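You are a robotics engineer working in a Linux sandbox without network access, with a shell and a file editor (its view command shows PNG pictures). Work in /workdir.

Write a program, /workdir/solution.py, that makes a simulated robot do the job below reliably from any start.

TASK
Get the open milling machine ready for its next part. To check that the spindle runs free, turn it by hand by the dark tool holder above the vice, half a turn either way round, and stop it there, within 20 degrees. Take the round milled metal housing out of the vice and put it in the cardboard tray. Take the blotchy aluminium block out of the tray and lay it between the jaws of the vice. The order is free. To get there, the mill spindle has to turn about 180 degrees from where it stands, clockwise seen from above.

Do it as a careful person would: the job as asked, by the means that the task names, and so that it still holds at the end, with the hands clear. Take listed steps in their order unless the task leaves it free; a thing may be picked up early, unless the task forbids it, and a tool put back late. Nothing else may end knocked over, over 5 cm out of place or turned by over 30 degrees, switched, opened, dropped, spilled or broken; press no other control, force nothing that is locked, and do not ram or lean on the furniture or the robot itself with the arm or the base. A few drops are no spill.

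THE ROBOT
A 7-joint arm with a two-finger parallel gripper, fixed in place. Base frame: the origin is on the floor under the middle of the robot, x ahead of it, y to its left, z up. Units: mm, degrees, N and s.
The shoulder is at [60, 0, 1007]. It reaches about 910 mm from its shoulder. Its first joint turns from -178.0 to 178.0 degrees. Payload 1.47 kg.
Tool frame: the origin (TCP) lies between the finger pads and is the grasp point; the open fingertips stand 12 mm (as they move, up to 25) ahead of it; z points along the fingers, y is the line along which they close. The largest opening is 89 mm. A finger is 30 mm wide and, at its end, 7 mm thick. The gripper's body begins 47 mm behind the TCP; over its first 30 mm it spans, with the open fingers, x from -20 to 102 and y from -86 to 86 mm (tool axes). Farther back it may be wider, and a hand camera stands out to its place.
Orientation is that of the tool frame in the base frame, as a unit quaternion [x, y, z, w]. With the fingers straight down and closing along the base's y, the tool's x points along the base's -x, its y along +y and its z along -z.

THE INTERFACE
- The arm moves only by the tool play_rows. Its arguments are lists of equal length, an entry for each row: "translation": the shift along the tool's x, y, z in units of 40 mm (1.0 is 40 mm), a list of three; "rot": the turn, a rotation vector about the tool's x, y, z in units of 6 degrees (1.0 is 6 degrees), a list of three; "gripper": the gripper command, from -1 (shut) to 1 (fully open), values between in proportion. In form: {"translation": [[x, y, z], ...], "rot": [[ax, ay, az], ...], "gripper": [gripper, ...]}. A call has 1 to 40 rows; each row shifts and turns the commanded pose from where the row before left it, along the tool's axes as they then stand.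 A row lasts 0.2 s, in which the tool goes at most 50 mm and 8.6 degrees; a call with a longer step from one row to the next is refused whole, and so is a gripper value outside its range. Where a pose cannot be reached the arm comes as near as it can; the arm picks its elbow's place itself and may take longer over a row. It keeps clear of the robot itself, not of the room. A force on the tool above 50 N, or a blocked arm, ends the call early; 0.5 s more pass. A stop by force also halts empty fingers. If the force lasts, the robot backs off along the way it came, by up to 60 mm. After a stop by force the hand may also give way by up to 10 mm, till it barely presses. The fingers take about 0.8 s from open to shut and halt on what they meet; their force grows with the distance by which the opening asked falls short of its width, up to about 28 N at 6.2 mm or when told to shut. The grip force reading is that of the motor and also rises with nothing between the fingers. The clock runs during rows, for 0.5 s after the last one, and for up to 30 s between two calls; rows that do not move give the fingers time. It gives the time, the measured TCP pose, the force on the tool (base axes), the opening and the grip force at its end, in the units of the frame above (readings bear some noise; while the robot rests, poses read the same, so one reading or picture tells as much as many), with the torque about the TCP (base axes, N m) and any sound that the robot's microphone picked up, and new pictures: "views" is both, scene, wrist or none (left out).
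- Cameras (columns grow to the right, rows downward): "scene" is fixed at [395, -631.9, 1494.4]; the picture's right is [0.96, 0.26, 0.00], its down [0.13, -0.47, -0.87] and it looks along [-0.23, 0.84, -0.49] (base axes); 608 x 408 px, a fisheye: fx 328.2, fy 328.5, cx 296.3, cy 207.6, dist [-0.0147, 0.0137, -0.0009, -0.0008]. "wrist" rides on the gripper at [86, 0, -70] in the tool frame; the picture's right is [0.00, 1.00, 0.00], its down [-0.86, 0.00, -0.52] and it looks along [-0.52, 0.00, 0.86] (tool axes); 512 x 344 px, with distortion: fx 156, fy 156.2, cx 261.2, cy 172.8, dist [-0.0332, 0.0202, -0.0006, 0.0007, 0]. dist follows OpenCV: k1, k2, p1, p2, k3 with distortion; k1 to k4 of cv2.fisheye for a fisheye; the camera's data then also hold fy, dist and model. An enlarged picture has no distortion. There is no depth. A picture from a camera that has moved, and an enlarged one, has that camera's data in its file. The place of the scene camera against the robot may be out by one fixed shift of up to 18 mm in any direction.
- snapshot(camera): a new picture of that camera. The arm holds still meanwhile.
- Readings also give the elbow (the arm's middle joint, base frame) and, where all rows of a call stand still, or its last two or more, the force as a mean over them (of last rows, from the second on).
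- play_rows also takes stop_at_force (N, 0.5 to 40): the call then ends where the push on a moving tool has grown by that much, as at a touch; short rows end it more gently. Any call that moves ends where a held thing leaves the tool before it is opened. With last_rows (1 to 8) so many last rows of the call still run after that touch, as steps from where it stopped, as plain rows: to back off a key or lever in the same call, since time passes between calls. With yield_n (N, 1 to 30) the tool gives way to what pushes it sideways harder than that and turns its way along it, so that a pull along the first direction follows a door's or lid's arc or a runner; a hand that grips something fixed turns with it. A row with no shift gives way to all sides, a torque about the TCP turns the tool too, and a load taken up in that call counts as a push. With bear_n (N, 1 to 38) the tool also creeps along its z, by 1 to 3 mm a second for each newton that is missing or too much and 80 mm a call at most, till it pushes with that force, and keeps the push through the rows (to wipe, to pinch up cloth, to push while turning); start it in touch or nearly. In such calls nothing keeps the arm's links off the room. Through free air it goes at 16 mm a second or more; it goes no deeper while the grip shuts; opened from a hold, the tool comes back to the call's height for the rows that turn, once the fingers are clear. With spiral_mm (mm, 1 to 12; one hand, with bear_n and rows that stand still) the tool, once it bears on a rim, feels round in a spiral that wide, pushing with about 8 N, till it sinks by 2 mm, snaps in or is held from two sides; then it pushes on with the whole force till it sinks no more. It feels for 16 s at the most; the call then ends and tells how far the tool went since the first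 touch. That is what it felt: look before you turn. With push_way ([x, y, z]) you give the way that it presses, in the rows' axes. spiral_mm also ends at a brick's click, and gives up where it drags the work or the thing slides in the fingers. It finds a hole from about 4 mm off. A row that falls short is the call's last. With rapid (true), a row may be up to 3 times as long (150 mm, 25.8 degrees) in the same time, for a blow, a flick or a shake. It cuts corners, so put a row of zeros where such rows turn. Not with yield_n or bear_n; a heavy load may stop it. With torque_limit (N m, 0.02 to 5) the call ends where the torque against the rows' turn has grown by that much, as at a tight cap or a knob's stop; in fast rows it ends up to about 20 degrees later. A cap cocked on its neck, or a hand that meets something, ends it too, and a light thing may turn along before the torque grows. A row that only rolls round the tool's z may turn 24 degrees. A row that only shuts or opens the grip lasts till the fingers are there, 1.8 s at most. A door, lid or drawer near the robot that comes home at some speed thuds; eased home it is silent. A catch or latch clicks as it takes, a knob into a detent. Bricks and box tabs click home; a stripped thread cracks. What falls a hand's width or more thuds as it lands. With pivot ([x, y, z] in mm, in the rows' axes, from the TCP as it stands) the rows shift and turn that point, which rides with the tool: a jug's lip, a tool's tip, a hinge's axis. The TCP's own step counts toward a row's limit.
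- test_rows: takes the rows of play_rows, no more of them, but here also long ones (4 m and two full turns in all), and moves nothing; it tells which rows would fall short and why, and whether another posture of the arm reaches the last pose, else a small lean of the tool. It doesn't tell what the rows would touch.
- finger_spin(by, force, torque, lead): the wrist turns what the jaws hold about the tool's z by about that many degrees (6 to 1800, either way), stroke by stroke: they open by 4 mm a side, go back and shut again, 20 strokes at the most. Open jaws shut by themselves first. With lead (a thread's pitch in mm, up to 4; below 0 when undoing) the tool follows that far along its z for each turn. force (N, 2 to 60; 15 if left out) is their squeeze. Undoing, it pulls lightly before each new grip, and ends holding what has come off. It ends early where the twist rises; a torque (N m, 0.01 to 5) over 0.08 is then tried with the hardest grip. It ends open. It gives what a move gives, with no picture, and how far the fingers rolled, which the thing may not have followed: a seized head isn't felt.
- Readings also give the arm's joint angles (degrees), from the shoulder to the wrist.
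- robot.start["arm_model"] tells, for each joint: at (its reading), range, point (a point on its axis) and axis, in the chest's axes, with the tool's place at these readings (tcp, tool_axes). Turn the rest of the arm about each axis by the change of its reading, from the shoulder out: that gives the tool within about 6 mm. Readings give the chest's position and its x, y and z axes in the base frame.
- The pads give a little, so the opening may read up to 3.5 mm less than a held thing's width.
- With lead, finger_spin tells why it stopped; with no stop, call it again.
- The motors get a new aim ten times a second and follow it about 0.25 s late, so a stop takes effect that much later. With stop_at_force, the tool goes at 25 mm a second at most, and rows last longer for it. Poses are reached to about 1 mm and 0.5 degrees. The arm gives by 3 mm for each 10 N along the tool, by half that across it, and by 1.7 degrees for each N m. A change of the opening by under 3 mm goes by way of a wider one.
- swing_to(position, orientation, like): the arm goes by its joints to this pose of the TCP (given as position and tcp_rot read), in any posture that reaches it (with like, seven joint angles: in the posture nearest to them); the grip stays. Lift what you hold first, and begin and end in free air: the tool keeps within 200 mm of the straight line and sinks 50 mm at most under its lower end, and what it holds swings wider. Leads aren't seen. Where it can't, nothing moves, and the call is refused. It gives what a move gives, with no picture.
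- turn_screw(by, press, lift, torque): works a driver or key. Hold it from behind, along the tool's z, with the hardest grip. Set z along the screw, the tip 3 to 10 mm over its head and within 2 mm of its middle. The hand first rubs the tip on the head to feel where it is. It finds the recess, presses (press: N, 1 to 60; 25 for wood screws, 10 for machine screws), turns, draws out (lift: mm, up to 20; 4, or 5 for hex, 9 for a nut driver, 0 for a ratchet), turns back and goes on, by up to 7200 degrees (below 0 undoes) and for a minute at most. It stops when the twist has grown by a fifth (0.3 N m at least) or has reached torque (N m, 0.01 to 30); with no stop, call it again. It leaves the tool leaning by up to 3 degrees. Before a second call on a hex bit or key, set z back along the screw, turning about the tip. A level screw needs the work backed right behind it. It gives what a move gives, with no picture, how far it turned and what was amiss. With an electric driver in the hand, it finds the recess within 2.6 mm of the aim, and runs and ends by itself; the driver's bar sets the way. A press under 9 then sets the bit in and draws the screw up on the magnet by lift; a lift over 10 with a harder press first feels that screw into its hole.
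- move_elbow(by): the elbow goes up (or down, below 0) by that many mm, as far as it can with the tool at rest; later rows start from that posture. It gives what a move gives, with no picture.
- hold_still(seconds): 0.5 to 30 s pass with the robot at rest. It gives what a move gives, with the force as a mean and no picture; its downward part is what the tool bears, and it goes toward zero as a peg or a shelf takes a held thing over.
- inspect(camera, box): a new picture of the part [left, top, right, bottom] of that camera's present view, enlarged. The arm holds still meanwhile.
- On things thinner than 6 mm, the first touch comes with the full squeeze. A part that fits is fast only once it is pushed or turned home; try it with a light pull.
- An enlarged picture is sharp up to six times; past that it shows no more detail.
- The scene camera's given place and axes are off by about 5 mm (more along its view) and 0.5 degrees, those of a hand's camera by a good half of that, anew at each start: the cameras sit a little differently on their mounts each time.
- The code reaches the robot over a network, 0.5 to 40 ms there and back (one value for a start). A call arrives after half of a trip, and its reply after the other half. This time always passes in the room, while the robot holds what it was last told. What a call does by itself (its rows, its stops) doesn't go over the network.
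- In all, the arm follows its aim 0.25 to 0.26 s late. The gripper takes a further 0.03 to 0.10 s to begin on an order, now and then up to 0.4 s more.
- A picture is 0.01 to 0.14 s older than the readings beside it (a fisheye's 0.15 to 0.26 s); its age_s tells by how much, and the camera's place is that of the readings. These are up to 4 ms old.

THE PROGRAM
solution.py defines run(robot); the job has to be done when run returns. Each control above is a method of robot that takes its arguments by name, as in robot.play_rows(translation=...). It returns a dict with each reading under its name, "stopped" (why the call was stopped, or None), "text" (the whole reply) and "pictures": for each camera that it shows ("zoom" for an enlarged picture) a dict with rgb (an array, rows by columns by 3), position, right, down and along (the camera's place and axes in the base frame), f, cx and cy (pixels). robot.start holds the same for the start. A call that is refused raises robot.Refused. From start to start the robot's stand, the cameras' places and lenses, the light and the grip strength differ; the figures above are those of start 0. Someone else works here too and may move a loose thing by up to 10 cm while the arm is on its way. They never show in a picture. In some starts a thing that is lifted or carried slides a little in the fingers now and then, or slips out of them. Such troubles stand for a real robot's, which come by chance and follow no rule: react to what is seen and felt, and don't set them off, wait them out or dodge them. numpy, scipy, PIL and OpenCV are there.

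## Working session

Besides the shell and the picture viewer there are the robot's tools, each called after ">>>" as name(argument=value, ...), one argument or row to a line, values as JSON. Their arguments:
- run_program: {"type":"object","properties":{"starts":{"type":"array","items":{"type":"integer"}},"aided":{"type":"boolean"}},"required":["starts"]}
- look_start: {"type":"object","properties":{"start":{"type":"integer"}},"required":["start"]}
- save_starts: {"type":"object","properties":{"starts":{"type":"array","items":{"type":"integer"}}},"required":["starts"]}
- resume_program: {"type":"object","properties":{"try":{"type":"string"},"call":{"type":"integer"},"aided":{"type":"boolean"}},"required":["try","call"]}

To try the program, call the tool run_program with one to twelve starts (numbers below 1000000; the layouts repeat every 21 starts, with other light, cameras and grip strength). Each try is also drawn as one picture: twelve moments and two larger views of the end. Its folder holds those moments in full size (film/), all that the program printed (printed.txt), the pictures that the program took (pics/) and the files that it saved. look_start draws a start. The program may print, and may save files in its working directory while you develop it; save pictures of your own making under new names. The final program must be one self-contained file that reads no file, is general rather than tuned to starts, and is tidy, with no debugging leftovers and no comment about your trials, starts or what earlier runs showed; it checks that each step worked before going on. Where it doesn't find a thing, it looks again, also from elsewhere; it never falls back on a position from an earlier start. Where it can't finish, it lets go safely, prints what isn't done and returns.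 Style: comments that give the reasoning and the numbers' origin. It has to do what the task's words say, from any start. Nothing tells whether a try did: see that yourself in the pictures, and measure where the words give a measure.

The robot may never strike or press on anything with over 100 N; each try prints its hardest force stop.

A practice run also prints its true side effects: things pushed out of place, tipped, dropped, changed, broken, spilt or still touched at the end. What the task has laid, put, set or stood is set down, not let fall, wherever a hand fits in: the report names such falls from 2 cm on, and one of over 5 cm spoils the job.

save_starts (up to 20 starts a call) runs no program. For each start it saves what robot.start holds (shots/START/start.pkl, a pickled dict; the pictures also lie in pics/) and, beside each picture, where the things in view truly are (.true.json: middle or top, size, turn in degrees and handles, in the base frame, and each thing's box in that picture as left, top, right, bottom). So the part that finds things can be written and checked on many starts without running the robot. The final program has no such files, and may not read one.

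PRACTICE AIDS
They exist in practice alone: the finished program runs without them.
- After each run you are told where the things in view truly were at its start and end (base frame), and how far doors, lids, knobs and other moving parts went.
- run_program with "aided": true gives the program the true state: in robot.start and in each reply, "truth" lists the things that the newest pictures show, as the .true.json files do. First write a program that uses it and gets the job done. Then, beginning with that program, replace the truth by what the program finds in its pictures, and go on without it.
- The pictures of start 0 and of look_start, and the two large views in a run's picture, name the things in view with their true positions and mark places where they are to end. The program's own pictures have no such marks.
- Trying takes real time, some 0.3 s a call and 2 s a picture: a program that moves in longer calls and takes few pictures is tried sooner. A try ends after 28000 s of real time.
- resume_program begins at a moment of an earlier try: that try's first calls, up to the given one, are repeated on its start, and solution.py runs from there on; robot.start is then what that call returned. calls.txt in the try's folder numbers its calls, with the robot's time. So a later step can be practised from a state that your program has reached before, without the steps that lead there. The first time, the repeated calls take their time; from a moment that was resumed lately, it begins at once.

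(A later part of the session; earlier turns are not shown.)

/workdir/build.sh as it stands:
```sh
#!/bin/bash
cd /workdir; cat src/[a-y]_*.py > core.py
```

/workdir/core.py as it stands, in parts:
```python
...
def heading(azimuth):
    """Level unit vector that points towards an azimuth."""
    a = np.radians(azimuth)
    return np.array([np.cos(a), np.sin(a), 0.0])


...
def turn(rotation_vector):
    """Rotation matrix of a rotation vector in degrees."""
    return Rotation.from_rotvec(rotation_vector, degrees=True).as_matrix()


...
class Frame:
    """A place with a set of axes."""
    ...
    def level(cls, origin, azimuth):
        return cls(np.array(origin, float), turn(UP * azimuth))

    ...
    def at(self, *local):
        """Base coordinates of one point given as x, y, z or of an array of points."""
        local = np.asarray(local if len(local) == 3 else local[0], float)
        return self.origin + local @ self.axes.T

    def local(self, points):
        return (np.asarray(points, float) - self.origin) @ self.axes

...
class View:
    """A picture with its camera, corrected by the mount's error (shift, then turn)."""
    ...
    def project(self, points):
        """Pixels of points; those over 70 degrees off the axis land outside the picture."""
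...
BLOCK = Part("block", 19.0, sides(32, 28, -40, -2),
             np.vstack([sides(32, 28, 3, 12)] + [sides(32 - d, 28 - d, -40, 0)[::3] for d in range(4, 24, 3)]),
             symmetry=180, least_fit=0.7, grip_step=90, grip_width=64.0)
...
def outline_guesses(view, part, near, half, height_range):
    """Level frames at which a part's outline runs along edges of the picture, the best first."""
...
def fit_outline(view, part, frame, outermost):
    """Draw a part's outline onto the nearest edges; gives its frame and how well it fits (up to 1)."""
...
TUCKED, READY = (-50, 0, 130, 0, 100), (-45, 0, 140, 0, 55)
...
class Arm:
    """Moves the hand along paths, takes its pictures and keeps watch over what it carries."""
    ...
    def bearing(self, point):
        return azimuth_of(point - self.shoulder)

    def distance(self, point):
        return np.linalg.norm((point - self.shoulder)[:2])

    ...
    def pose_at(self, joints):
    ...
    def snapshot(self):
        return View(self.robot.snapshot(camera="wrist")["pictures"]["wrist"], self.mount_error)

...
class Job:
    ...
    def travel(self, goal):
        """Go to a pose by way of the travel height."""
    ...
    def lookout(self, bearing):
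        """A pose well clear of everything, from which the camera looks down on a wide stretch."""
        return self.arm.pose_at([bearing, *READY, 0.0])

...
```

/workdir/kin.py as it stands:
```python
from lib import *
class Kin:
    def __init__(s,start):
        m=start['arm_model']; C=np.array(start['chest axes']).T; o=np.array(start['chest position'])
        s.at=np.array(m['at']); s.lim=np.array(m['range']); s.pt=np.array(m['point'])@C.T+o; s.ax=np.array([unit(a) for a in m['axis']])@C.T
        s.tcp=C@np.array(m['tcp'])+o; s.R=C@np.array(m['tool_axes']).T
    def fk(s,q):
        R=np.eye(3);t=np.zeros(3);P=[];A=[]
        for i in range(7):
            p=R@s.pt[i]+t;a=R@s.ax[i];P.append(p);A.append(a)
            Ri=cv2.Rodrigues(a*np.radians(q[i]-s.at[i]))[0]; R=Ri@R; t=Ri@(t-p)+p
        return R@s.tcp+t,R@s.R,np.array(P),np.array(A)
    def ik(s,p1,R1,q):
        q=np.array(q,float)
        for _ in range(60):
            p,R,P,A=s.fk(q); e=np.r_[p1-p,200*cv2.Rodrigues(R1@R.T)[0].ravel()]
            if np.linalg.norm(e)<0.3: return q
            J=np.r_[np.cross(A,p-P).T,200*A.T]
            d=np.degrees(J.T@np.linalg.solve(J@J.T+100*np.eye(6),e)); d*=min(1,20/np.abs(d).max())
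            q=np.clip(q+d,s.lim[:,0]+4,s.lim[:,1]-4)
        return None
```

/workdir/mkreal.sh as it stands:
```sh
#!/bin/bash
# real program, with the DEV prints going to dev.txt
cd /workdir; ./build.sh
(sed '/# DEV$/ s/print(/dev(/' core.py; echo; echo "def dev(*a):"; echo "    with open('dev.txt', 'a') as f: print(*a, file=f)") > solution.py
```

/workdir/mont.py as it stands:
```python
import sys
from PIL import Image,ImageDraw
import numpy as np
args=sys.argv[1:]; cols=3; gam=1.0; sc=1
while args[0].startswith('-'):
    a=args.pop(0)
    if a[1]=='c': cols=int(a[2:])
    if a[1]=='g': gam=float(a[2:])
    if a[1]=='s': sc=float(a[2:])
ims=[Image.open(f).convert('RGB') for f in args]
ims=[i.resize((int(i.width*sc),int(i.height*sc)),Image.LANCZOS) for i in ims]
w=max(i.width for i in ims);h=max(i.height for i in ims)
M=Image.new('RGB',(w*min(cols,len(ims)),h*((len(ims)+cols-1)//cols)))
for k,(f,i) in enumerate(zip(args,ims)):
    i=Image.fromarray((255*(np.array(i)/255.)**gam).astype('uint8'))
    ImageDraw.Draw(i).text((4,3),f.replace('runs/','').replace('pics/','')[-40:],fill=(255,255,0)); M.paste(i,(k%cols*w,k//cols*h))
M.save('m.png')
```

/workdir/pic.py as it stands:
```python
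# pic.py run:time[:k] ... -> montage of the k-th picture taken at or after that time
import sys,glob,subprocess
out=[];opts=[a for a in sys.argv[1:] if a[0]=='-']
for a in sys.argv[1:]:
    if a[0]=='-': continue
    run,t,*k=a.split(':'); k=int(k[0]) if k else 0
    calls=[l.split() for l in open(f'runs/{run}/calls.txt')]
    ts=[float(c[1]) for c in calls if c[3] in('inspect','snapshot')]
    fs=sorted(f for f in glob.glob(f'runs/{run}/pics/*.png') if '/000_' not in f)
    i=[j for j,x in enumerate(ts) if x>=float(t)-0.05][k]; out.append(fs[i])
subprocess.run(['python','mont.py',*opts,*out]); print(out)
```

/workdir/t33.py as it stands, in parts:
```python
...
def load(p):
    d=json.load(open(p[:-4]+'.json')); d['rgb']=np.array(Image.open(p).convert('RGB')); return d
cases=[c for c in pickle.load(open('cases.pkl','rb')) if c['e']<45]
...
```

```bash
cd /workdir && python mont.py 2>&1 | tail -1; python pic.py -s0.8 037_start2:118.7:1 037_start19:254.8:0 037_start40:210.8:0 037_start2:93.5:0
```

```text
IndexError: list index out of range
['runs/037_start2/pics/093_zoom.png', 'runs/037_start19/pics/210_zoom.png', 'runs/037_start40/pics/150_zoom.png', 'runs/037_start2/pics/066_zoom.png']
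```

View /workdir/m.png

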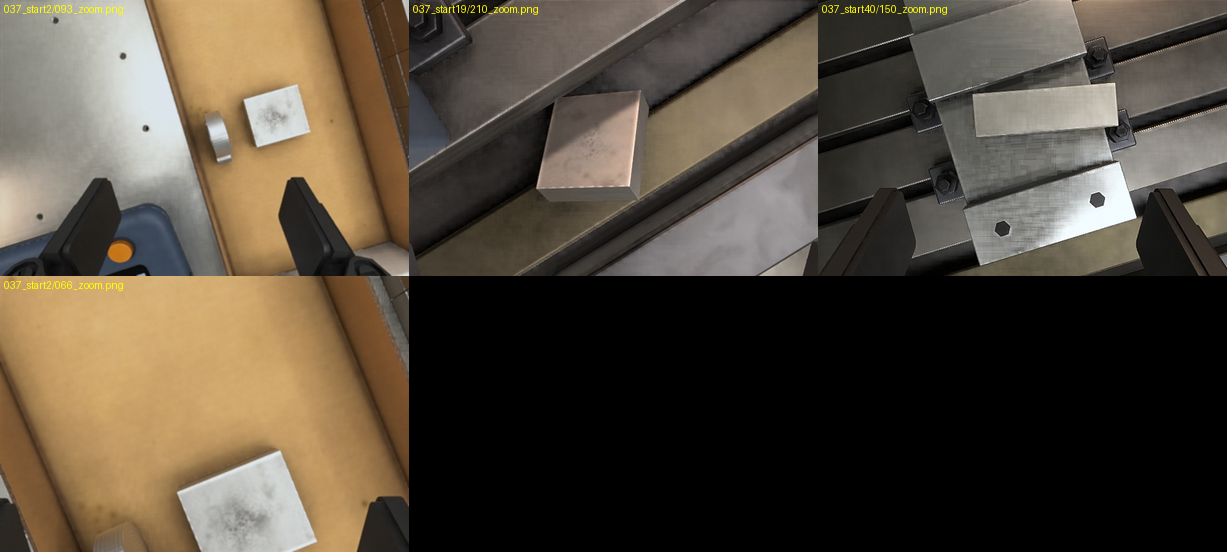

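```bash
cd /workdir && cat exm.py; echo ----; cat t34.py | head -50; echo ----; cat lib.py | head -40; cat runs/037_start19/pics/210_zoom.json | head -c 600
```

```text
# montage of examine dumps: run:time ...
import sys,pickle,glob,numpy as np
from PIL import Image,ImageDraw
ims=[]
for a in sys.argv[1:]:
    run,t=a.split(':'); fs=sorted(glob.glob(f'runs/{run}/ex_*.pkl'))
    f=min(fs,key=lambda f:abs(float(f[-10:-4])-float(t)))
    d=pickle.load(open(f,'rb')); im=Image.fromarray(np.uint8(255*(d[0]['rgb']/255.)**0.8)).resize((410,275))
    ImageDraw.Draw(im).text((3,3),f'{run} {f[-10:-4]} {d[2]} {d[6]:.2f}',fill=(255,0,0)); ims.append(im)
M=Image.new('RGB',(410*min(3,len(ims)),275*((len(ims)+2)//3)))
for k,i in enumerate(ims): M.paste(i,(k%3*410,k//3*275))
M.save('m.png')
----
from t33 import *
ims=[]
for name in ('034_start2/pics/077','034_start2/pics/079','034_start2/pics/163'):
    c=[c for c in cases if name in c['f']][0]; view=View(load(c['f']),c['err']); vice=Frame(*c['vice']); part=HOUSING
    print('eye',np.round(vice.local(view.position)))
    best=None
    for tilt in (0,15,25,35,45):
      res=[]
      for az in (range(0,360,30) if tilt else [0]):
        for dz in (-8,0,8):
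            ax=vice.axes@turn(heading(az)*tilt)@turn(UP*160)
            p=vice.at(-101,-195,-104); p=p+(p-view.position)*dz/350
            for o in (0,1): res.append(fit_outline(view,part,Frame(p,ax),o))
      f=max(res,key=lambda f:f[1]); print(tilt,round(f[1],2),np.round(vice.local(f[0].origin)),np.round(vice.axes.T@f[0].axes[:,2],2))
      if best is None or f[1]>best[1]: best=f
    im=np.uint8(255*(view.rgb/255.)**0.7).copy(); px=view.project(best[0].at(part.edges[:,:3])); m=px.mean(0).astype(int)
    im=cv2.resize(im,None,fx=2,fy=2,interpolation=cv2.INTER_CUBIC)
    for p in px: cv2.circle(im,tuple(int(a) for a in p*2+0.5),1,(255,0,0),-1)
    ims.append(im[m[1]*2-200:m[1]*2+200,m[0]*2-200:m[0]*2+200])
Image.fromarray(np.hstack(ims)).save('m.png')
----
import numpy as np, cv2, pickle
from scipy.spatial.transform import Rotation as Rot
def unit(v): v=np.asarray(v,float); return v/np.linalg.norm(v)
def pose(r): return np.array(r['position'],float), Rot.from_quat(r['tcp_rot']).as_matrix()
def rows_to(p,R,p1,R1,step=40.,turn=7.):
    rv=Rot.from_matrix(R.T@R1).as_rotvec()
    n=max(1,int(np.ceil(max(np.linalg.norm(p1-p)/step,np.degrees(np.linalg.norm(rv))/turn))))
    T=[];Q=[]
    for i in range(n):
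        Ri=R@Rot.from_rotvec(rv*i/n).as_matrix()
        T.append((Ri.T@(p1-p)/n/40).tolist()); Q.append((np.degrees(rv)/n/6).tolist())
    return T,Q
class Arm:
    def __init__(s,robot):
        s.robot=robot; s.r=robot.start; s.g=1.0
    def go(s,p1,R1=None,step=40.,turn=7.,**k):
        p,R=pose(s.r)
        if R1 is None:R1=R
        T,Q=rows_to(p,R,np.array(p1,float),R1,step,turn)
        for i in range(0,len(T),40):
            s.r=s.robot.play_rows(translation=T[i:i+40],rot=Q[i:i+40],gripper=[s.g]*len(T[i:i+40]),**k)
            if s.r['stopped']: break
        p,R=pose(s.r)
        print('go',np.round(p1),'err',np.round(p-p1,1),round(np.degrees(Rot.from_matrix(R.T@R1).magnitude()),1),s.r['stopped'],s.r['joint angles'],s.r['elbow'],s.r['ft_force'])
        return s.r
    def grip(s,g,n=5):
        s.g=g
        s.r=s.robot.play_rows(translation=[[0,0,0]]*n,rot=[[0,0,0]]*n,gripper=[g]*n)
        print('grip',g,s.r['grip_width'],s.r['finger_force'],s.r['ft_force'],s.r['wrist_torque'])
        return s.r
def frame(az,tilt,cam_up):
    "z leans tilt deg from straight down toward azimuth az"
    a,t=np.radians([az,tilt]); u=np.array([np.cos(a),np.sin(a),0]); Z=np.array([0,0,1.])
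    z=u*np.sin(t)-Z*np.cos(t); x=u*np.cos(t)+Z*np.sin(t)
    if not cam_up: x=-x
    return np.c_[x,np.cross(z,x),z]
def project(c,P):
    P=np.atleast_2d(P)-np.array(c['position']); X=P@np.array([c['right'],c['down'],c['along']]).T
    K=np.array([[c['f'],0,c['cx']],[0,c.get('fy',c['f']),c['cy']],[0,0,1]])
    if c.get('model')=='fisheye': return cv2.fisheye.projectPoints(X[None],np.zeros(3),np.zeros(3),K,np.array(c['dist'],float))[0].reshape(-1,2)
{"position": [371.1, 493.0, 1119.1], "right": [0.8514, -0.5246, -0.0011], "down": [-0.5245, -0.8512, 0.0192], "along": [-0.011, -0.0159, -0.9998], "f": 620.0, "cx": 256.9, "cy": 187.8, "age_s": 0.051}
```

```bash
cd /workdir && cat t33.py; python - <<'E'
import pickle
c=pickle.load(open('/workdir/cases.pkl','rb')); print(len(c)); print({k:(v if k not in('vice',) else '...') for k,v in c[0].items()})
import collections; print(collections.Counter((x.get('part'),x.get('present')) for x in c))
E
head -40 t32.py
```

```text
from core import *
import json,pickle,sys,time
from PIL import Image
from multiprocessing import Pool
def load(p):
    d=json.load(open(p[:-4]+'.json')); d['rgb']=np.array(Image.open(p).convert('RGB')); return d
cases=[c for c in pickle.load(open('cases.pkl','rb')) if c['e']<45]
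def go(c):
    view=View(load(c['f']),c['err']); part=HOUSING if c['part']=='housing' else BLOCK; top=c['top']; vice=Frame(*c['vice'])
    rng=(top[2]-25,top[2]+25); t0=time.time()
    gs=outline_guesses(view,part,top,c['half'],rng)
    def best(seeds):
        fits=[fit_outline(view,part,g,o) for g in seeds for o in (False,True)]
        fits=[f for f in fits if rng[0]-3<f[0].origin[2]<rng[1]+3]
        return max(fits,key=lambda f:f[1],default=(Frame.level(top,0),0))
    a=best(gs[:5]); t1=time.time()
    b=best([Frame(g.origin,turn(heading(az)*25)@g.axes) for g in gs[:3] for az in range(0,360,45)])
    d=lambda f:f"{f[1]:.2f} {np.round(vice.local(f[0].origin)).astype(int)} n{np.round(vice.axes.T@f[0].axes[:,2],2)[:2]}"
    return c['f'][5:].replace('/pics','')[:-9],c['part'],a[1],b[1],d(a),d(b),round(t1-t0,1),round(time.time()-t1,1)
if __name__=='__main__':
    sel=[c for c in cases if any(c['run'].endswith(r) for r in sys.argv[1:])]
    print(len(sel))
    with Pool(2) as p: R=p.map(go,sel)
    pickle.dump(R,open('R.pkl','wb'))
    for r in R:
        if max(r[2],r[3])>0.58: print(r[0],r[1][0],r[4],'|',r[5])
    print(R[0][6:])
634
{'f': 'runs/030_start115/pics/094_zoom.png', 'e': np.float64(4.319468815486243), 'top': array([501.8, 290.6, 946.8]), 'half': 35.0, 'score': 0.95, 'part': 'housing', 'vice': '...', 'err': array([0., 0., 0., 0., 0., 0.]), 't': 105.8, 'run': 'runs/030_start115'}
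Counter({('housing', None): 423, ('block', None): 211})
# collect examine cases from runs
from core import *
import json,pickle,glob,re,os
from PIL import Image
def load(p):
    d=json.load(open(p[:-4]+'.json')); d['rgb']=np.array(Image.open(p).convert('RGB')); return d
cases=[]
for run in sorted(glob.glob('runs/03[0-9]_start*'))+sorted(glob.glob('runs/04[0-9]_start*')):
    if not os.path.exists(run+'/dev.txt'): continue
    L=open(run+'/dev.txt').read().splitlines()
    m=[l for l in L if l.startswith('vice')]
    if not m: continue
    x=[float(a) for a in re.findall(r'-?[\d.]+',m[-1])]; vice=Frame.level(x[:3],x[3])
    err=pickle.load(open(run+'/state.pkl','rb'))['err'] if os.path.exists(run+'/state.pkl') else np.zeros(6)
    calls=[l.split() for l in open(run+'/calls.txt')]
    ts=[float(c[1]) for c in calls if c[3] in('inspect','snapshot')]
    fs=sorted(f for f in glob.glob(run+'/pics/*.png') if '/000_' not in f)
    if len(fs)!=len(ts): print('skip',run,len(fs),len(ts)); continue
    part='housing'; 
    for i,l in enumerate(L):
        if l.startswith('found housing') and -800<float(re.findall(r'-?[\d.]+',l)[0])<-700 and not L[i+1].startswith('at') : part='block'
        if not l.startswith('  examine'): continue
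        t,u,v,z,half,sc=[float(a) for a in re.findall(r'-?[\d.]+',l)]
        top=vice.at(u,v,z); best=None
        for f,tt in zip(fs,ts):
            if abs(tt-t)<0.25 and 'zoom' in f:
                d=json.load(open(f[:-4]+'.json')); d['rgb']=None; V=View(d,err)
                e=np.linalg.norm(V.project(top)-[256,172])+abs(172/V.focal[1]*((top-V.position)@V.axes[:,2])-half-43)
                if best is None or e<best[0]: best=(e,f)
        if best: cases.append(dict(f=best[1],e=best[0],top=top,half=half,score=sc,part=part,vice=(vice.origin,vice.axes),err=err,t=t,run=run))
pickle.dump(cases,open('cases.pkl','wb')); print(len(cases),np.percentile([c['e'] for c in cases],[50,90,99]))
```

```bash
cd /workdir && ./build.sh && python t32.py && nproc && timeout 550 python t33.py 037_start19 2>&1 | cut -c1-170 | tail -70
```

```text
1386 [ 57.13479824 209.3132793  259.67016254]
2
31
037_start19/054 h 0.94 [ 1  0 21] n[0.02 0.01] | 0.93 [ 1  0 20] n[0.03 0.01]
037_start19/056 h 0.84 [ 3 -1 13] n[0.1 0. ] | 0.76 [ 4  0 14] n[0.04 0.02]
037_start19/059 h 0.93 [ 2  0 23] n[0.1 0. ] | 0.93 [ 2  0 22] n[0.1  0.01]
037_start19/076 h 0.89 [ 2  1 21] n[0.03 0.01] | 0.94 [ 2  1 21] n[0.03 0.02]
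037_start19/079 h 0.89 [ 4  1 15] n[0.12 0.01] | 0.78 [ 6 -1 11] n[0.05 0.07]
037_start19/082 h 0.93 [ 3  1 23] n[ 0.09 -0.  ] | 0.92 [ 3  1 23] n[ 0.09 -0.  ]
037_start19/127 h 0.97 [  58 -222  -52] n[-0.03  0.03] | 0.97 [  58 -222  -52] n[-0.03  0.02]
037_start19/127 h 0.98 [  58 -222  -51] n[-0.04  0.02] | 0.97 [  58 -222  -52] n[-0.03  0.03]
037_start19/131 h 0.95 [  58 -223  -53] n[-0.03 -0.  ] | 0.95 [  58 -223  -53] n[-0.03  0.  ]
037_start19/134 h 0.98 [  58 -222  -53] n[0.02 0.01] | 0.98 [  58 -222  -53] n[0.02 0.  ]
037_start19/154 h 1.00 [-750 -540  -50] n[ 0.01 -0.01] | 1.00 [-750 -540  -50] n[ 0.01 -0.  ]
037_start19/157 h 0.96 [-750 -540  -50] n[0.   0.01] | 0.96 [-750 -540  -50] n[0.   0.01]
037_start19/162 b 0.97 [-750 -424  -49] n[ 0.   -0.05] | 0.97 [-750 -424  -49] n[ 0.   -0.04]
037_start19/164 b 0.97 [-751 -424  -48] n[-0.04  0.04] | 0.97 [-751 -424  -49] n[-0.03  0.05]
037_start19/167 b 0.95 [-751 -423  -49] n[-0.   -0.04] | 0.95 [-751 -423  -49] n[-0.01 -0.04]
037_start19/182 b 0.72 [ 0  6 42] n[-0.    0.01] | 0.74 [ 0  6 42] n[0.   0.01]
037_start19/182 b 0.72 [ 1  8 33] n[-0.02  0.01] | 0.74 [ 0  6 42] n[-0.    0.01]
037_start19/182 b 0.70 [ 0  6 42] n[0. 0.] | 0.74 [ 0  6 42] n[-0.    0.01]
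037_start19/194 b 0.64 [-12  -2  42] n[-0.01 -0.01] | 0.63 [-12  -2  42] n[-0.01 -0.01]
037_start19/210 b 0.50 [-110 -106 -104] n[0.01 0.03] | 0.65 [-110 -107 -109] n[0.11 0.17]
037_start19/223 b 0.70 [ 2  5 42] n[0.01 0.01] | 0.71 [ 3  8 33] n[-0.05  0.  ]
037_start19/234 b 0.65 [ -6 -12  12] n[0.01 0.03] | 0.65 [ -6 -13   9] n[-0.03  0.  ]
037_start19/281 b 0.72 [ 1  9 33] n[0.   0.02] | 0.73 [ 1  9 33] n[-0.    0.04]
037_start19/281 b 0.69 [ 0  6 42] n[ 0.01 -0.  ] | 0.68 [ 0  6 42] n[0.02 0.  ]
037_start19/292 b 0.62 [-12  -2  41] n[-0.02  0.  ] | 0.62 [-12  -2  41] n[-0.02  0.  ]
(0.6, 0.4)
```

```bash
cd /workdir && cat > t35.py <<'E'
from t33 import *
c=[c for c in pickle.load(open('cases.pkl','rb')) if c['run'].endswith('037_start19')][0]
vice=Frame(*c['vice']); part=BLOCK; ims=[]
for n in (210,214):
    view=View(load(f'runs/037_start19/pics/{n}_zoom.png'),c['err'])
    g=outline_guesses(view,part,vice.at(-113,-108,-98),20,(vice.origin[2]-125,vice.origin[2]-75))
    print([(np.round(vice.local(x.origin)).tolist(),round(x.azimuth)) for x in g[:5]])
    best=None
    for tilt in (0,15,25,35,45):
        res=[]
        for az in (range(0,360,30) if tilt else [0]):
            for x in g[:5]:
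                for o in (0,1):
                    f=fit_outline(view,part,Frame(x.origin,turn(heading(az)*tilt)@x.axes),o); res.append((*f,fit_outline.parts))
        f=max(res,key=lambda f:f[1]); print(tilt,round(f[1],2),np.round(vice.local(f[0].origin)),np.round(vice.axes.T@f[0].axes[:,2],2),np.round(f[2],2), np.round(sorted([r[1] for r in res])[::-1][:6],2))
        if best is None or f[1]>best[1]: best=f
    im=np.uint8(255*(view.rgb/255.)**0.7).copy(); px=view.project(best[0].at(part.edges[:,:3])); m=px.mean(0).astype(int)
    im=cv2.resize(im,None,fx=2,fy=2,interpolation=cv2.INTER_CUBIC)
    for p in px: cv2.circle(im,tuple(int(a) for a in p*2+0.5),1,(255,0,0),-1)
    ims.append(cv2.getRectSubPix(im,(460,460),(float(m[0]*2),float(m[1]*2))))
Image.fromarray(np.hstack(ims)).save('m.png')
E
python t35.py
```

```text
[([-113.0, -106.0, -125.0], 48), ([-111.0, -108.0, -107.0], 152), ([-110.0, -109.0, -116.0], 52), ([-107.0, -103.0, -99.0], 148), ([-112.0, -105.0, -91.0], 56)]
0 0.53 [-107. -103. -100.] [-0.01 -0.01  1.  ] [0.87 0.71 0.92 0.1 ] [0.53 0.53 0.53 0.5  0.47 0.46]
15 0.59 [-107. -103. -101.] [-0.01 -0.    1.  ] [0.87 0.78 0.88 0.09] [0.59 0.57 0.56 0.56 0.56 0.55]
25 0.58 [-111. -108. -109.] [0.08 0.13 0.99] [0.83 0.83 0.96 0.13] [0.58 0.56 0.55 0.55 0.55 0.55]
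35 0.7 [-111. -107. -105.] [-0.41  0.14  0.9 ] [0.93 0.82 0.95 0.08] [0.7  0.67 0.66 0.64 0.64 0.63]
45 0.68 [-109. -106. -109.] [0.33 0.33 0.88] [0.95 0.8  0.96 0.08] [0.68 0.67 0.66 0.6  0.59 0.59]
[([-115.0, -111.0, -125.0], 64), ([-102.0, -112.0, -83.0], 0), ([-103.0, -110.0, -75.0], 0), ([-113.0, -111.0, -116.0], 156), ([-102.0, -105.0, -83.0], 0)]
0 0.3 [-112. -112. -112.] [0. 0. 1.] [0.42 0.36 0.39 0.04] [0.3  0.29 0.29 0.28 0.27 0.26]
15 0.32 [-109. -110. -134.] [-0.  0.  1.] [0.4  0.41 0.42 0.04] [0.32 0.31 0.31 0.31 0.31 0.31]
25 0.36 [-107. -109. -148.] [0. 0. 1.] [0.46 0.41 0.45 0.03] [0.36 0.35 0.35 0.34 0.34 0.33]
35 0.36 [-106. -112. -177.] [-0.  0.  1.] [0.47 0.39 0.43 0.02] [0.36 0.36 0.36 0.34 0.33 0.32]
45 0.35 [-102. -111. -205.] [ 0. -0.  1.] [0.4  0.39 0.46 0.01] [0.35 0.33 0.33 0.33 0.33 0.32]
```

View /workdir/m.png

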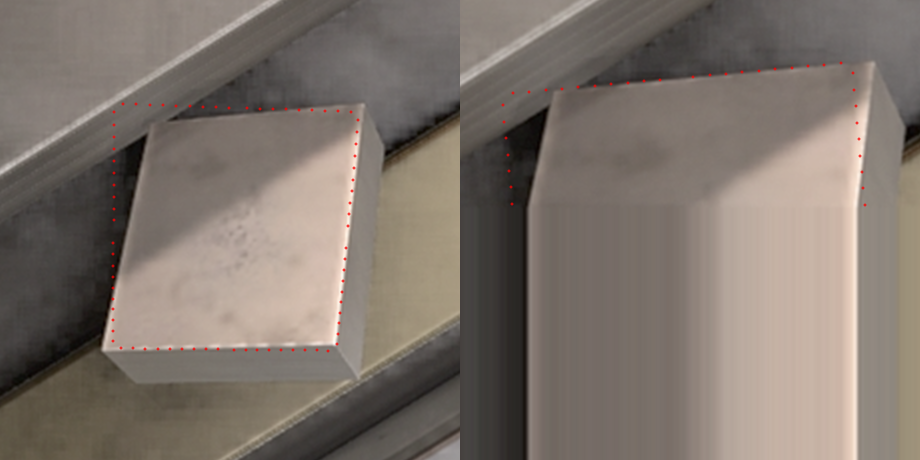

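```bash
cd /workdir && ./build.sh && (cat core.py | grep -v '# DEV$'; cat <<'E'

def run(robot):
    r = robot.start
    print(r["time"], r["position"], r["joint angles"], r["elbow"])
E
) > solution.py
```

```text
(no output)
```

>>> resume_program(
  try="037_start1",
  call=91,
)

```text
start 1: the program ran to its end; ended at 140 s after 0 calls; force stops 0; side effects: part was dropped, not set down; milled metal housing was let fall 11 cm into its place; picture: runs/039_start1/film.png
truly, at the start (base frame, mm): mill spindle middle [502.0, 290.0, 1273.0], turned to 0.0 degrees (shut 0.0, open 360.0); milled metal housing middle [497.0, 285.0, 944.0], turned -135.0 degrees; cardboard tray middle [289.0, -561.0, 886.0], turned -136.0 degrees; tarnished aluminium block middle [268.0, -540.0, 873.0], turned -135.0 degrees; machine vice top [502.0, 290.0, 930.0], turned -135.0 degrees; spindle head middle [595.0, 383.0, 1506.0], slid to 0.0 (shut 0.0, open 250.0)
truly, at the end (base frame, mm): mill spindle middle [502.0, 290.0, 1273.0], turned to 0.0 degrees (shut 0.0, open 360.0); milled metal housing middle [476.0, -411.0, 881.0], turned -28.0 degrees; cardboard tray middle [289.0, -561.0, 886.0], turned -136.0 degrees; tarnished aluminium block middle [268.0, -540.0, 873.0], turned -135.0 degrees; machine vice top [502.0, 290.0, 930.0], turned -135.0 degrees; console run button middle [347.0, -360.0, 940.0], slid to -0.0 (shut 0.0, open 2.0); aluminium block middle [187.0, -696.0, 908.0], turned -135.0 degrees; aluminium block middle [147.0, -655.0, 908.0], turned -135.0 degrees; aluminium block middle [147.0, -655.0, 889.0], turned -135.0 degrees; aluminium block middle [187.0, -696.0, 889.0], turned -135.0 degrees; aluminium block middle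 [228.0, -736.0, 908.0], turned -135.0 degrees; aluminium block middle [107.0, -615.0, 908.0], turned -135.0 degrees; aluminium block middle [187.0, -695.0, 870.0], turned -135.0 degrees; aluminium block middle [147.0, -655.0, 870.0], turned -135.0 degrees; aluminium block middle [228.0, -736.0, 889.0], turned -135.0 degrees; aluminium block middle [107.0, -615.0, 889.0], turned -135.0 degrees
truly, parts that move: mill spindle turns from 0 (shut) to 360 (open) degrees: 0 at the start, 0 to 0 on the way, 0 at the end; spindle head slides from 0 (shut) to 250 (open) mm: 0 at the start, 0 to 0 on the way, 0 at the end; vice jaw slides from 0 (shut) to 19 (open) mm: 0 at the start, 0 to 0 on the way, 0 at the end; console run button slides from 0 (shut) to 2 (open) mm: -0 at the start, -0 to -0 on the way, -0 at the end
140.2 [339.2, -506.8, 1014.7] [40.4, -8.1, -102.3, 117.6, 7.5, 33.4, -29.7] [49.7, -74.2, 1297.2]
```

```bash
cd /workdir && (cat core.py | grep -v '# DEV$'; cat <<'E'

def run(robot):
    robot.start["pictures"] = robot.snapshot(camera="wrist")["pictures"]
    job = Job(robot); arm = job.arm
    job.vice = Frame.level((501.8,290.1,928.9),44.9); job.tray_glimpse = job.vice.at(-751,-453,-61)
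    try:
        job.travel(job.lookout(arm.bearing(job.vice.origin)))
    except Trouble as t:
        print(t)
    r = arm.reading
    print(r["time"], r["position"], r["joint angles"], r["elbow"], r["text"][:400])
    print(robot.start["arm_model"]["range"])
E
) > solution.py
```

```text
(no output)
```

>>> resume_program(
  try="037_start1",
  call=91,
)

```text
start 1: the program ran to its end; ended at 145 s after 2 calls; force stops 0; side effects: part was dropped, not set down; milled metal housing was let fall 11 cm into its place; picture: runs/040_start1/film.png
truly, at the start (base frame, mm): mill spindle middle [502.0, 290.0, 1273.0], turned to 0.0 degrees (shut 0.0, open 360.0); milled metal housing middle [497.0, 285.0, 944.0], turned -135.0 degrees; cardboard tray middle [289.0, -561.0, 886.0], turned -136.0 degrees; tarnished aluminium block middle [268.0, -540.0, 873.0], turned -135.0 degrees; machine vice top [502.0, 290.0, 930.0], turned -135.0 degrees; spindle head middle [595.0, 383.0, 1506.0], slid to 0.0 (shut 0.0, open 250.0)
truly, at the end (base frame, mm): mill spindle middle [502.0, 290.0, 1273.0], turned to 0.0 degrees (shut 0.0, open 360.0); milled metal housing middle [476.0, -411.0, 881.0], turned -28.0 degrees; cardboard tray middle [289.0, -561.0, 886.0], turned -136.0 degrees; tarnished aluminium block middle [268.0, -540.0, 873.0], turned -135.0 degrees; machine vice top [502.0, 290.0, 930.0], turned -135.0 degrees; vice jaw middle [541.0, 329.0, 935.0], slid to 0.0 (shut 0.0, open 19.0); screen console middle [362.0, -237.0, 902.0], turned -135.0 degrees; console run button middle [347.0, -360.0, 940.0], slid to -0.0 (shut 0.0, open 2.0)
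truly, parts that move: mill spindle turns from 0 (shut) to 360 (open) degrees: 0 at the start, 0 to 0 on the way, 0 at the end; spindle head slides from 0 (shut) to 250 (open) mm: 0 at the start, 0 to 0 on the way, 0 at the end; console run button slides from 0 (shut) to 2 (open) mm: -0 at the start, -0 to -0 on the way, -0 at the end; vice jaw slides from 0 (shut) to 19 (open) mm: 0 at the start, 0 to 0 on the way, 0 at the end
a move was stopped: stopped in row 21: the arm was blocked; the commanded pose is now the measured one
144.9 [421.6, 64.0, 1010.9] [114.1, 80.5, -132.9, 150.8, 73.1, 85.1, -59.6] [-20.8, 272.9, 1088.1] time: 144.9
position: [421.6, 64.0, 1010.9]
tcp_rot: [0.956, 0.137, 0.257, -0.034]
ft_force: [0.1, -0.2, -0.7]
wrist_torque: [0.03, 0.0, -0.04]
grip_width: 89.0
finger_force: 0.0
joint angles: [114.1, 80.5, -132.9, 150.8, 73.1, 85.1, -59.6]
elbow: [-20.8, 272.9, 1088.1]
joints allow a turn about the tool's z of: [240.0, 0.0]
the forearm leant on something, up to 33 N
chest position: [0.3, -0.2, 10
[[-175.0, 175.0], [-116.0, 118.0], [-175.0, 175.0], [-3.0, 181.0], [-175.0, 175.0], [-95.0, 178.0], [-175.0, 175.0]]
```

```bash
cd /workdir && cat > t36.py <<'E'
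from core import *
from kin import Kin
import pickle
st=pickle.load(open('shots/1/start.pkl','rb'))
class R: start=st
arm=Arm(R); K=Kin(st)
for q in [(70,-30,-112,91,-19,74,-61),(40,-8,-102,118,7,33,-30),(5,1,-71,121,2,29,-1),(1,-15,-78,145,10,12,-44),(100,10,-150,110,10,40,-20),(60,20,-110,120,60,30,-70)]:
    p=arm.pose_at(q); b=arm.bearing(p.origin)
    print(q,np.round(p.origin),round(b))
    for name,goal in (('ready',np.array([b,*READY,0.])),('inplace',K.ik(p.origin,p.axes,[b,-20,0,135,0,35,0]))):
        way=np.array([arm.pose_at(x).origin for x in np.linspace(q,goal,13)])
        print('  ',name,np.round(goal),'dz',np.round(way[::2,2]-p.origin[2]),'r',np.round([arm.distance(w) for w in way[::2]]),'b',np.round([arm.bearing(w) for w in way[::2]]))
E
python t36.py
```

```text
(70, -30, -112, 91, -19, 74, -61) [ 395. -450. 1011.] -53
   ready [-53. -45.   0. 140.   0.  55.   0.] dz [  0.  28.  73. 118. 147. 146. 112.] r [561. 532. 498. 458. 417. 386. 367.] b [-53. -54. -55. -55. -54. -53. -53.]
   inplace [-43.  16. -16.  91.  15.  73. -83.] dz [  0.  96. 155. 169. 140.  77.  -0.] r [561. 548. 532. 527. 537. 552. 561.] b [-53. -55. -55. -54. -52. -52. -53.]
(40, -8, -102, 118, 7, 33, -30) [ 337. -507. 1013.] -61
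   ready [-61. -45.   0. 140.   0.  55.   0.] dz [  0. -14.   5.  41.  79. 105. 110.] r [578. 547. 515. 481. 442. 402. 367.] b [-61. -61. -60. -60. -60. -60. -61.]
   inplace [-52.   2. -12. 117.  21.  35. -40.] dz [ 0. 21. 32. 34. 28. 16.  0.] r [578. 577. 576. 576. 577. 577. 578.] b [-61. -61. -61. -61. -61. -61. -61.]
(5, 1, -71, 121, 2, 29, -1) [ 296. -524. 1011.] -66
   ready [-66. -45.   0. 140.   0.  55.   0.] dz [  0.  -5.  12.  42.  74.  99. 112.] r [575. 545. 514. 480. 443. 405. 367.] b [-66. -66. -65. -65. -65. -65. -66.]
   inplace [-66.   0.   0. 121.   0.  29.   0.] dz [ 0. -1. -2. -2. -2. -1. -0.] r [575. 575. 575. 575. 575. 575. 575.] b [-66. -66. -66. -66. -66. -66. -66.]
(1, -15, -78, 145, 10, 12, -44) [ 197. -466.  896.] -74
   ready [-74. -45.   0. 140.   0.  55.   0.] dz [  0.  33.  78. 126. 170. 204. 227.] r [486. 478. 467. 450. 426. 397. 367.] b [-74. -72. -71. -71. -72. -73. -74.]
   inplace [-46.  -3. -28. 142.  45.  18. -70.] dz [ 0. 11. 17. 19. 16. 10. -0.] r [486. 488. 489. 489. 489. 488. 486.] b [-74. -74. -74. -74. -74. -74. -74.]
(100, 10, -150, 110, 10, 40, -20) [ 449. -421. 1168.] -47
   ready [-47. -45.   0. 140.   0.  55.   0.] dz [   0. -135. -201. -190. -133.  -72.  -45.] r [573. 561. 525. 490. 455. 410. 367.] b [-47. -48. -47. -45. -45. -46. -47.]
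   inplace [-45.  -9.  -2. 110.   0.  39. -14.] dz [  0. -47. -80. -89. -72. -37.  -0.] r [573. 585. 590. 591. 589. 582. 573.] b [-47. -47. -47. -48. -48. -48. -47.]
(60, 20, -110, 120, 60, 30, -70) [ 490. -401. 1096.] -43
   ready [-43. -45.   0. 140.   0.  55.   0.] dz [   0. -102. -133. -108.  -57.   -7.   27.] r [588. 564. 528. 493. 455. 411. 367.] b [-43. -43. -41. -39. -38. -40. -43.]
   inplace [-28.  -7. -14. 124.  21.  16. -44.] dz [   0.  -58.  -92. -100.  -84.  -48.   -0.] r [588. 592. 591. 591. 592. 591. 588.] b [-43. -44. -45. -45. -44. -44. -43.]
```

```bash
cd /workdir && ./mkreal.sh
```

```text
(no output)
```

>>> run_program(
  starts=[127,128,129,166],
)

```text
start 127: the program ran to its end; ended at 194 s after 131 calls; force stops 0; side effects: none; picture: runs/041_start127/film.png
truly, at the start (base frame, mm): mill spindle middle [502.0, 290.0, 1273.0], turned to 0.0 degrees (shut 0.0, open 360.0); milled metal housing middle [497.0, 285.0, 944.0], turned -135.0 degrees; cardboard tray middle [289.0, -561.0, 886.0], turned -136.0 degrees; tarnished aluminium block middle [268.0, -540.0, 873.0], turned -135.0 degrees; machine vice top [502.0, 290.0, 930.0], turned -135.0 degrees
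truly, at the end (base frame, mm): mill spindle middle [502.0, 290.0, 1272.0], turned to 179.9 degrees (shut 0.0, open 360.0); milled metal housing middle [344.0, -620.0, 871.0], turned 144.0 degrees; cardboard tray middle [289.0, -561.0, 886.0], turned -136.0 degrees; tarnished aluminium block middle [504.0, 293.0, 940.0], turned -45.0 degrees; machine vice top [502.0, 290.0, 930.0], turned -135.0 degrees; vice jaw middle [541.0, 329.0, 935.0], slid to 0.0 (shut 0.0, open 19.0); vice valve middle [14.0, 368.0, 1070.0], turned to 0.0 degrees (shut 0.0, open 90.0); cycle start button middle [18.0, 371.0, 1290.0], slid to -0.0 (shut 0.0, open 4.0)
truly, parts that move: mill spindle turns from 0 (shut) to 360 (open) degrees: 0 at the start, 0 to 180 on the way, 179.9 at the end; console run button slides from 0 (shut) to 2 (open) mm: -0 at the start, -0 to -0 on the way, -0 at the end; vice jaw slides from 0 (shut) to 19 (open) mm: 0 at the start, 0 to 0 on the way, 0 at the end; spindle head slides from 0 (shut) to 250 (open) mm: 0 at the start, 0 to 0.9 on the way, 0.9 at the end; vice valve turns from 0 (shut) to 90 (open) degrees: 0 at the start, 0 to 0 on the way, 0 at the end; cycle start button slides from 0 (shut) to 4 (open) mm: -0 at the start, -0 to -0 on the way, -0 at the end
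The machine is ready.

start 128: the program ran to its end; ended at 264 s after 172 calls; force stops 0; side effects: none; picture: runs/041_start128/film.png
truly, at the start (base frame, mm): mill spindle middle [467.0, 325.0, 1273.0], turned to 0.0 degrees (shut 0.0, open 360.0); milled metal housing middle [462.0, 320.0, 944.0], turned -135.0 degrees; cardboard tray middle [253.0, -526.0, 886.0], turned -136.0 degrees; tarnished aluminium block middle [233.0, -505.0, 873.0], turned -135.0 degrees; machine vice top [467.0, 325.0, 930.0], turned -135.0 degrees; screen console middle [327.0, -201.0, 902.0], turned -135.0 degrees; console run button middle [311.0, -325.0, 940.0], slid to -0.0 (shut 0.0, open 2.0); braided console lead middle [178.0, -187.0, 845.0]
truly, at the end (base frame, mm): mill spindle middle [467.0, 325.0, 1272.0], turned to 177.7 degrees (shut 0.0, open 360.0); milled metal housing middle [150.0, -425.0, 871.0], turned 155.0 degrees; cardboard tray middle [254.0, -526.0, 886.0], turned -136.0 degrees; tarnished aluminium block middle [467.0, 326.0, 940.0], turned -45.0 degrees; machine vice top [467.0, 325.0, 930.0], turned -135.0 degrees; vice jaw middle [505.0, 364.0, 935.0], slid to 0.0 (shut 0.0, open 19.0); vice valve middle [-21.0, 403.0, 1070.0], turned to 0.0 degrees (shut 0.0, open 90.0); cycle start button middle [-18.0, 407.0, 1290.0], slid to -0.0 (shut 0.0, open 4.0)
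truly, parts that move: mill spindle turns from 0 (shut) to 360 (open) degrees: 0 at the start, 0 to 177.7 on the way, 177.7 at the end; console run button slides from 0 (shut) to 2 (open) mm: -0 at the start, -0 to -0 on the way, -0 at the end; vice jaw slides from 0 (shut) to 19 (open) mm: 0 at the start, 0 to 0 on the way, 0 at the end; spindle head slides from 0 (shut) to 250 (open) mm: 0 at the start, 0 to 0.9 on the way, 0.9 at the end; vice valve turns from 0 (shut) to 90 (open) degrees: 0 at the start, 0 to 0 on the way, 0 at the end; cycle start button slides from 0 (shut) to 4 (open) mm: -0 at the start, -0 to -0 on the way, -0 at the end
Trying again: the part slipped out of the fingers
Trying again: the part slipped out of the fingers
The machine is ready.

start 129: the program ran to its end; ended at 271 s after 180 calls; force stops 0; side effects: none; picture: runs/041_start129/film.png
truly, at the start (base frame, mm): mill spindle middle [431.0, 361.0, 1273.0], turned to 0.0 degrees (shut 0.0, open 360.0); milled metal housing middle [426.0, 355.0, 944.0], turned -135.0 degrees; cardboard tray middle [218.0, -491.0, 886.0], turned -136.0 degrees; tarnished aluminium block middle [197.0, -469.0, 873.0], turned -135.0 degrees; machine vice top [431.0, 361.0, 930.0], turned -135.0 degrees; screen console middle [292.0, -166.0, 902.0], turned -135.0 degrees; console run button middle [276.0, -290.0, 940.0], slid to -0.0 (shut 0.0, open 2.0)
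truly, at the end (base frame, mm): mill spindle middle [431.0, 361.0, 1272.0], turned to 179.7 degrees (shut 0.0, open 360.0); milled metal housing middle [289.0, -560.0, 871.0], turned -37.0 degrees; cardboard tray middle [218.0, -491.0, 886.0], turned -136.0 degrees; tarnished aluminium block middle [432.0, 363.0, 940.0], turned -45.0 degrees; machine vice top [431.0, 361.0, 930.0], turned -135.0 degrees; vice jaw middle [470.0, 399.0, 935.0], slid to 0.0 (shut 0.0, open 19.0)
truly, parts that move: mill spindle turns from 0 (shut) to 360 (open) degrees: 0 at the start, 0 to 179.8 on the way, 179.7 at the end; console run button slides from 0 (shut) to 2 (open) mm: -0 at the start, -0 to -0 on the way, -0 at the end; vice jaw slides from 0 (shut) to 19 (open) mm: 0 at the start, 0 to 0 on the way, 0 at the end; vice valve turns from 0 (shut) to 90 (open) degrees: 0 at the start, 0 to 0 on the way, 0 at the end; spindle head slides from 0 (shut) to 250 (open) mm: 0 at the start, 0 to 0.9 on the way, 0.9 at the end
Trying again: the part slipped out of the fingers
Trying again: the part slipped out of the fingers
The machine is ready.

start 166: the program ran to its end; ended at 197 s after 131 calls; force stops 0; side effects: none; picture: runs/041_start166/film.png
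truly, at the start (base frame, mm): milled metal housing middle [250.0, 603.0, 944.0], turned -90.0 degrees; cardboard tray middle [701.0, -143.0, 886.0], turned -91.0 degrees; tarnished aluminium block middle [671.0, -143.0, 873.0], turned -90.0 degrees; machine vice top [250.0, 610.0, 930.0], turned -90.0 degrees
truly, at the end (base frame, mm): milled metal housing middle [782.0, -143.0, 871.0], turned -159.0 degrees; cardboard tray middle [701.0, -143.0, 886.0], turned -91.0 degrees; tarnished aluminium block middle [252.0, 613.0, 940.0], turned 0.0 degrees; machine vice top [250.0, 610.0, 930.0], turned -90.0 degrees; vice valve middle [-150.0, 320.0, 1070.0], turned to 0.0 degrees (shut 0.0, open 90.0); vice jaw middle [250.0, 665.0, 935.0], slid to 0.0 (shut 0.0, open 19.0); coolant reservoir lid middle [-150.0, 287.0, 826.0], turned to -0.0 degrees (shut 0.0, open 92.0)
truly, parts that move: vice jaw slides from 0 (shut) to 19 (open) mm: 0 at the start, 0 to 0 on the way, 0 at the end; spindle head slides from 0 (shut) to 250 (open) mm: 0 at the start, 0 to 1.1 on the way, 1.1 at the end; mill spindle turns from 0 (shut) to 360 (open) degrees: 0 at the start, 0 to 178.7 on the way, 178.7 at the end; vice valve turns from 0 (shut) to 90 (open) degrees: 0 at the start, 0 to 0 on the way, 0 at the end; coolant reservoir lid turns from 0 (shut) to 92 (open) degrees: -0 at the start, -0 to -0 on the way, -0 at the end; console run button slides from 0 (shut) to 2 (open) mm: -0 at the start, -0 to -0 on the way, -0 at the end
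The machine is ready.
```

```bash
cd /workdir && for s in 127 128 129 166; do echo "== $s"; grep -E "^(at|grasp|found|touch)" runs/041_start$s/dev.txt | cut -c1-80; python - <<E
import re,numpy as np
R=[[float(a) for a in re.findall(r'-?[\d.]+',l)] for l in open('runs/041_start$s/joints.txt')]
R=np.array(R); i=np.argsort(-abs(R[:,4]))[:4]
print('largest j3:',[(R[k,0],R[k,2:5].tolist()) for k in sorted(i)])
L=[k for k in range(1,len(R)) if np.linalg.norm(R[k,-3:]-R[k-1,-3:])>400]
print('long ways from', [R[k-1,2:5].astype(int).tolist() for k in L]); print('            to', [R[k,2:5].astype(int).tolist() for k in L])
E
done
```

```text
== 127
found housing [ 1. -0. 19.] 180 tilt 2 0.83 t 108.5
grasp [ 3. -1. 30.] -10 51.4 0.92 dz 1.0
touch -5.6
found housing [-754. -540.  -49.] 99 tilt 0 0.94 t 150.5
found block [-753. -421.  -48.] 0 tilt 3 0.97 t 156.5
grasp [-753. -423.  -40.] -90 63.5 0.96 dz 1.3
touch 2.1
found block [ 3.  1. 19.] 90 tilt 1 0.97 t 190.3
== 128
found housing [-0.  0. 23.] -179 tilt 2 0.88 t 105.3
grasp [ 4. -1. 30.] -10 50.9 0.93 dz -3.9
at [-54. -98.  84.]
found housing [ 8. -7. 15.] 178 tilt 1 0.9 t 133.1
grasp [10. -8. 29.] -3 50.7 0.75 dz 0.4
at [-752. -545.   31.]
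found housing [-751. -551.  -50.] 93 tilt 1 0.98 t 182.9
grasp [-751. -552.  -37.] -107 50.9 0.98 dz -0.3
touch -6.4
found housing [-752. -314.  -49.] 110 tilt 1 0.97 t 222.2
found block [-753. -421.  -46.] 0 tilt 2 0.97 t 228.9
grasp [-754. -425.  -39.] -90 63.5 0.96 dz 0.5
touch 15.2
found block [ 1.  0. 18.] 90 tilt 1 0.95 t 260.8
== 129
found housing [ 1. -0. 20.] 179 tilt 2 0.8 t 105.2
grasp [ 2. -1. 30.] 0 50.7 0.95 dz -0.8
at [ 2. -0. 55.]
found housing [ 0.  1. 20.] -180 tilt 2 0.85 t 132.9
grasp [ 2.  1. 31.] 0 50.9 0.95 dz 0.7
at [-120. -195.   84.]
found housing [  94. -119.  -53.] 31 tilt 1 0.95 t 182.9
grasp [  95. -119.  -40.] 21 50.7 0.87 dz 0.7
touch -2.4
found housing [-753. -542.  -50.] -83 tilt 1 0.95 t 227.9
found block [-752. -420.  -46.] 0 tilt 3 0.97 t 233.8
grasp [-753. -424.  -40.] -90 63.6 0.96 dz -0.2
touch 8.5
found block [ 3.  1. 20.] 90 tilt 1 0.95 t 267.3
largest j3: [(np.float64(243.7), [7.0, -16.0, -84.0]), (np.float64(245.8), [12.0, -16.0, -89.0]), (np.float64(246.6), [9.0, -15.0, -86.0]), (np.float64(248.1), [9.0, -15.0, -86.0])]
long ways from [[-24, -44, -48], [-30, -32, -27], [37, 20, -7], [-3, -16, -74]]
            to [[44, -19, 1], [33, -17, 1], [-21, 14, -53], [31, -10, 13]]
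== 166
found housing [ 1. -0. 20.] 180 tilt 1 0.89 t 112.0
grasp [ 3.  1. 30.] -21 51.2 0.9 dz 0.2
touch -2.3
found housing [-750. -540.  -50.] 111 tilt 1 0.98 t 152.4
found block [-752. -421.  -47.] 0 tilt 3 0.97 t 158.2
grasp [-754. -425.  -39.] -90 63.6 0.96 dz 1.3
touch 2.8
found block [ 3. -2. 19.] -90 tilt 1 0.94 t 192.1
largest j3: [(np.float64(103.3), [31.0, -5.0, -46.0]), (np.float64(148.1), [23.0, 18.0, -38.0]), (np.float64(152.4), [25.0, 14.0, -38.0]), (np.float64(154.7), [22.0, -4.0, -38.0])]
long ways from [[31, -5, -46], [72, 14, 2], [17, 22, -33]]
            to [[68, 4, 5], [9, 37, -27], [70, 14, 1]]Traceback (most recent call last):
  File "<stdin>", line 3, in <module>
ValueError: setting an array element with a sequence. The requested array has an inhomogeneous shape after 1 dimensions. The detected shape was (88,) + inhomogeneous part.
Traceback (most recent call last):
  File "<stdin>", line 3, in <module>
ValueError: setting an array element with a sequence. The requested array has an inhomogeneous shape after 1 dimensions. The detected shape was (118,) + inhomogeneous part.
```

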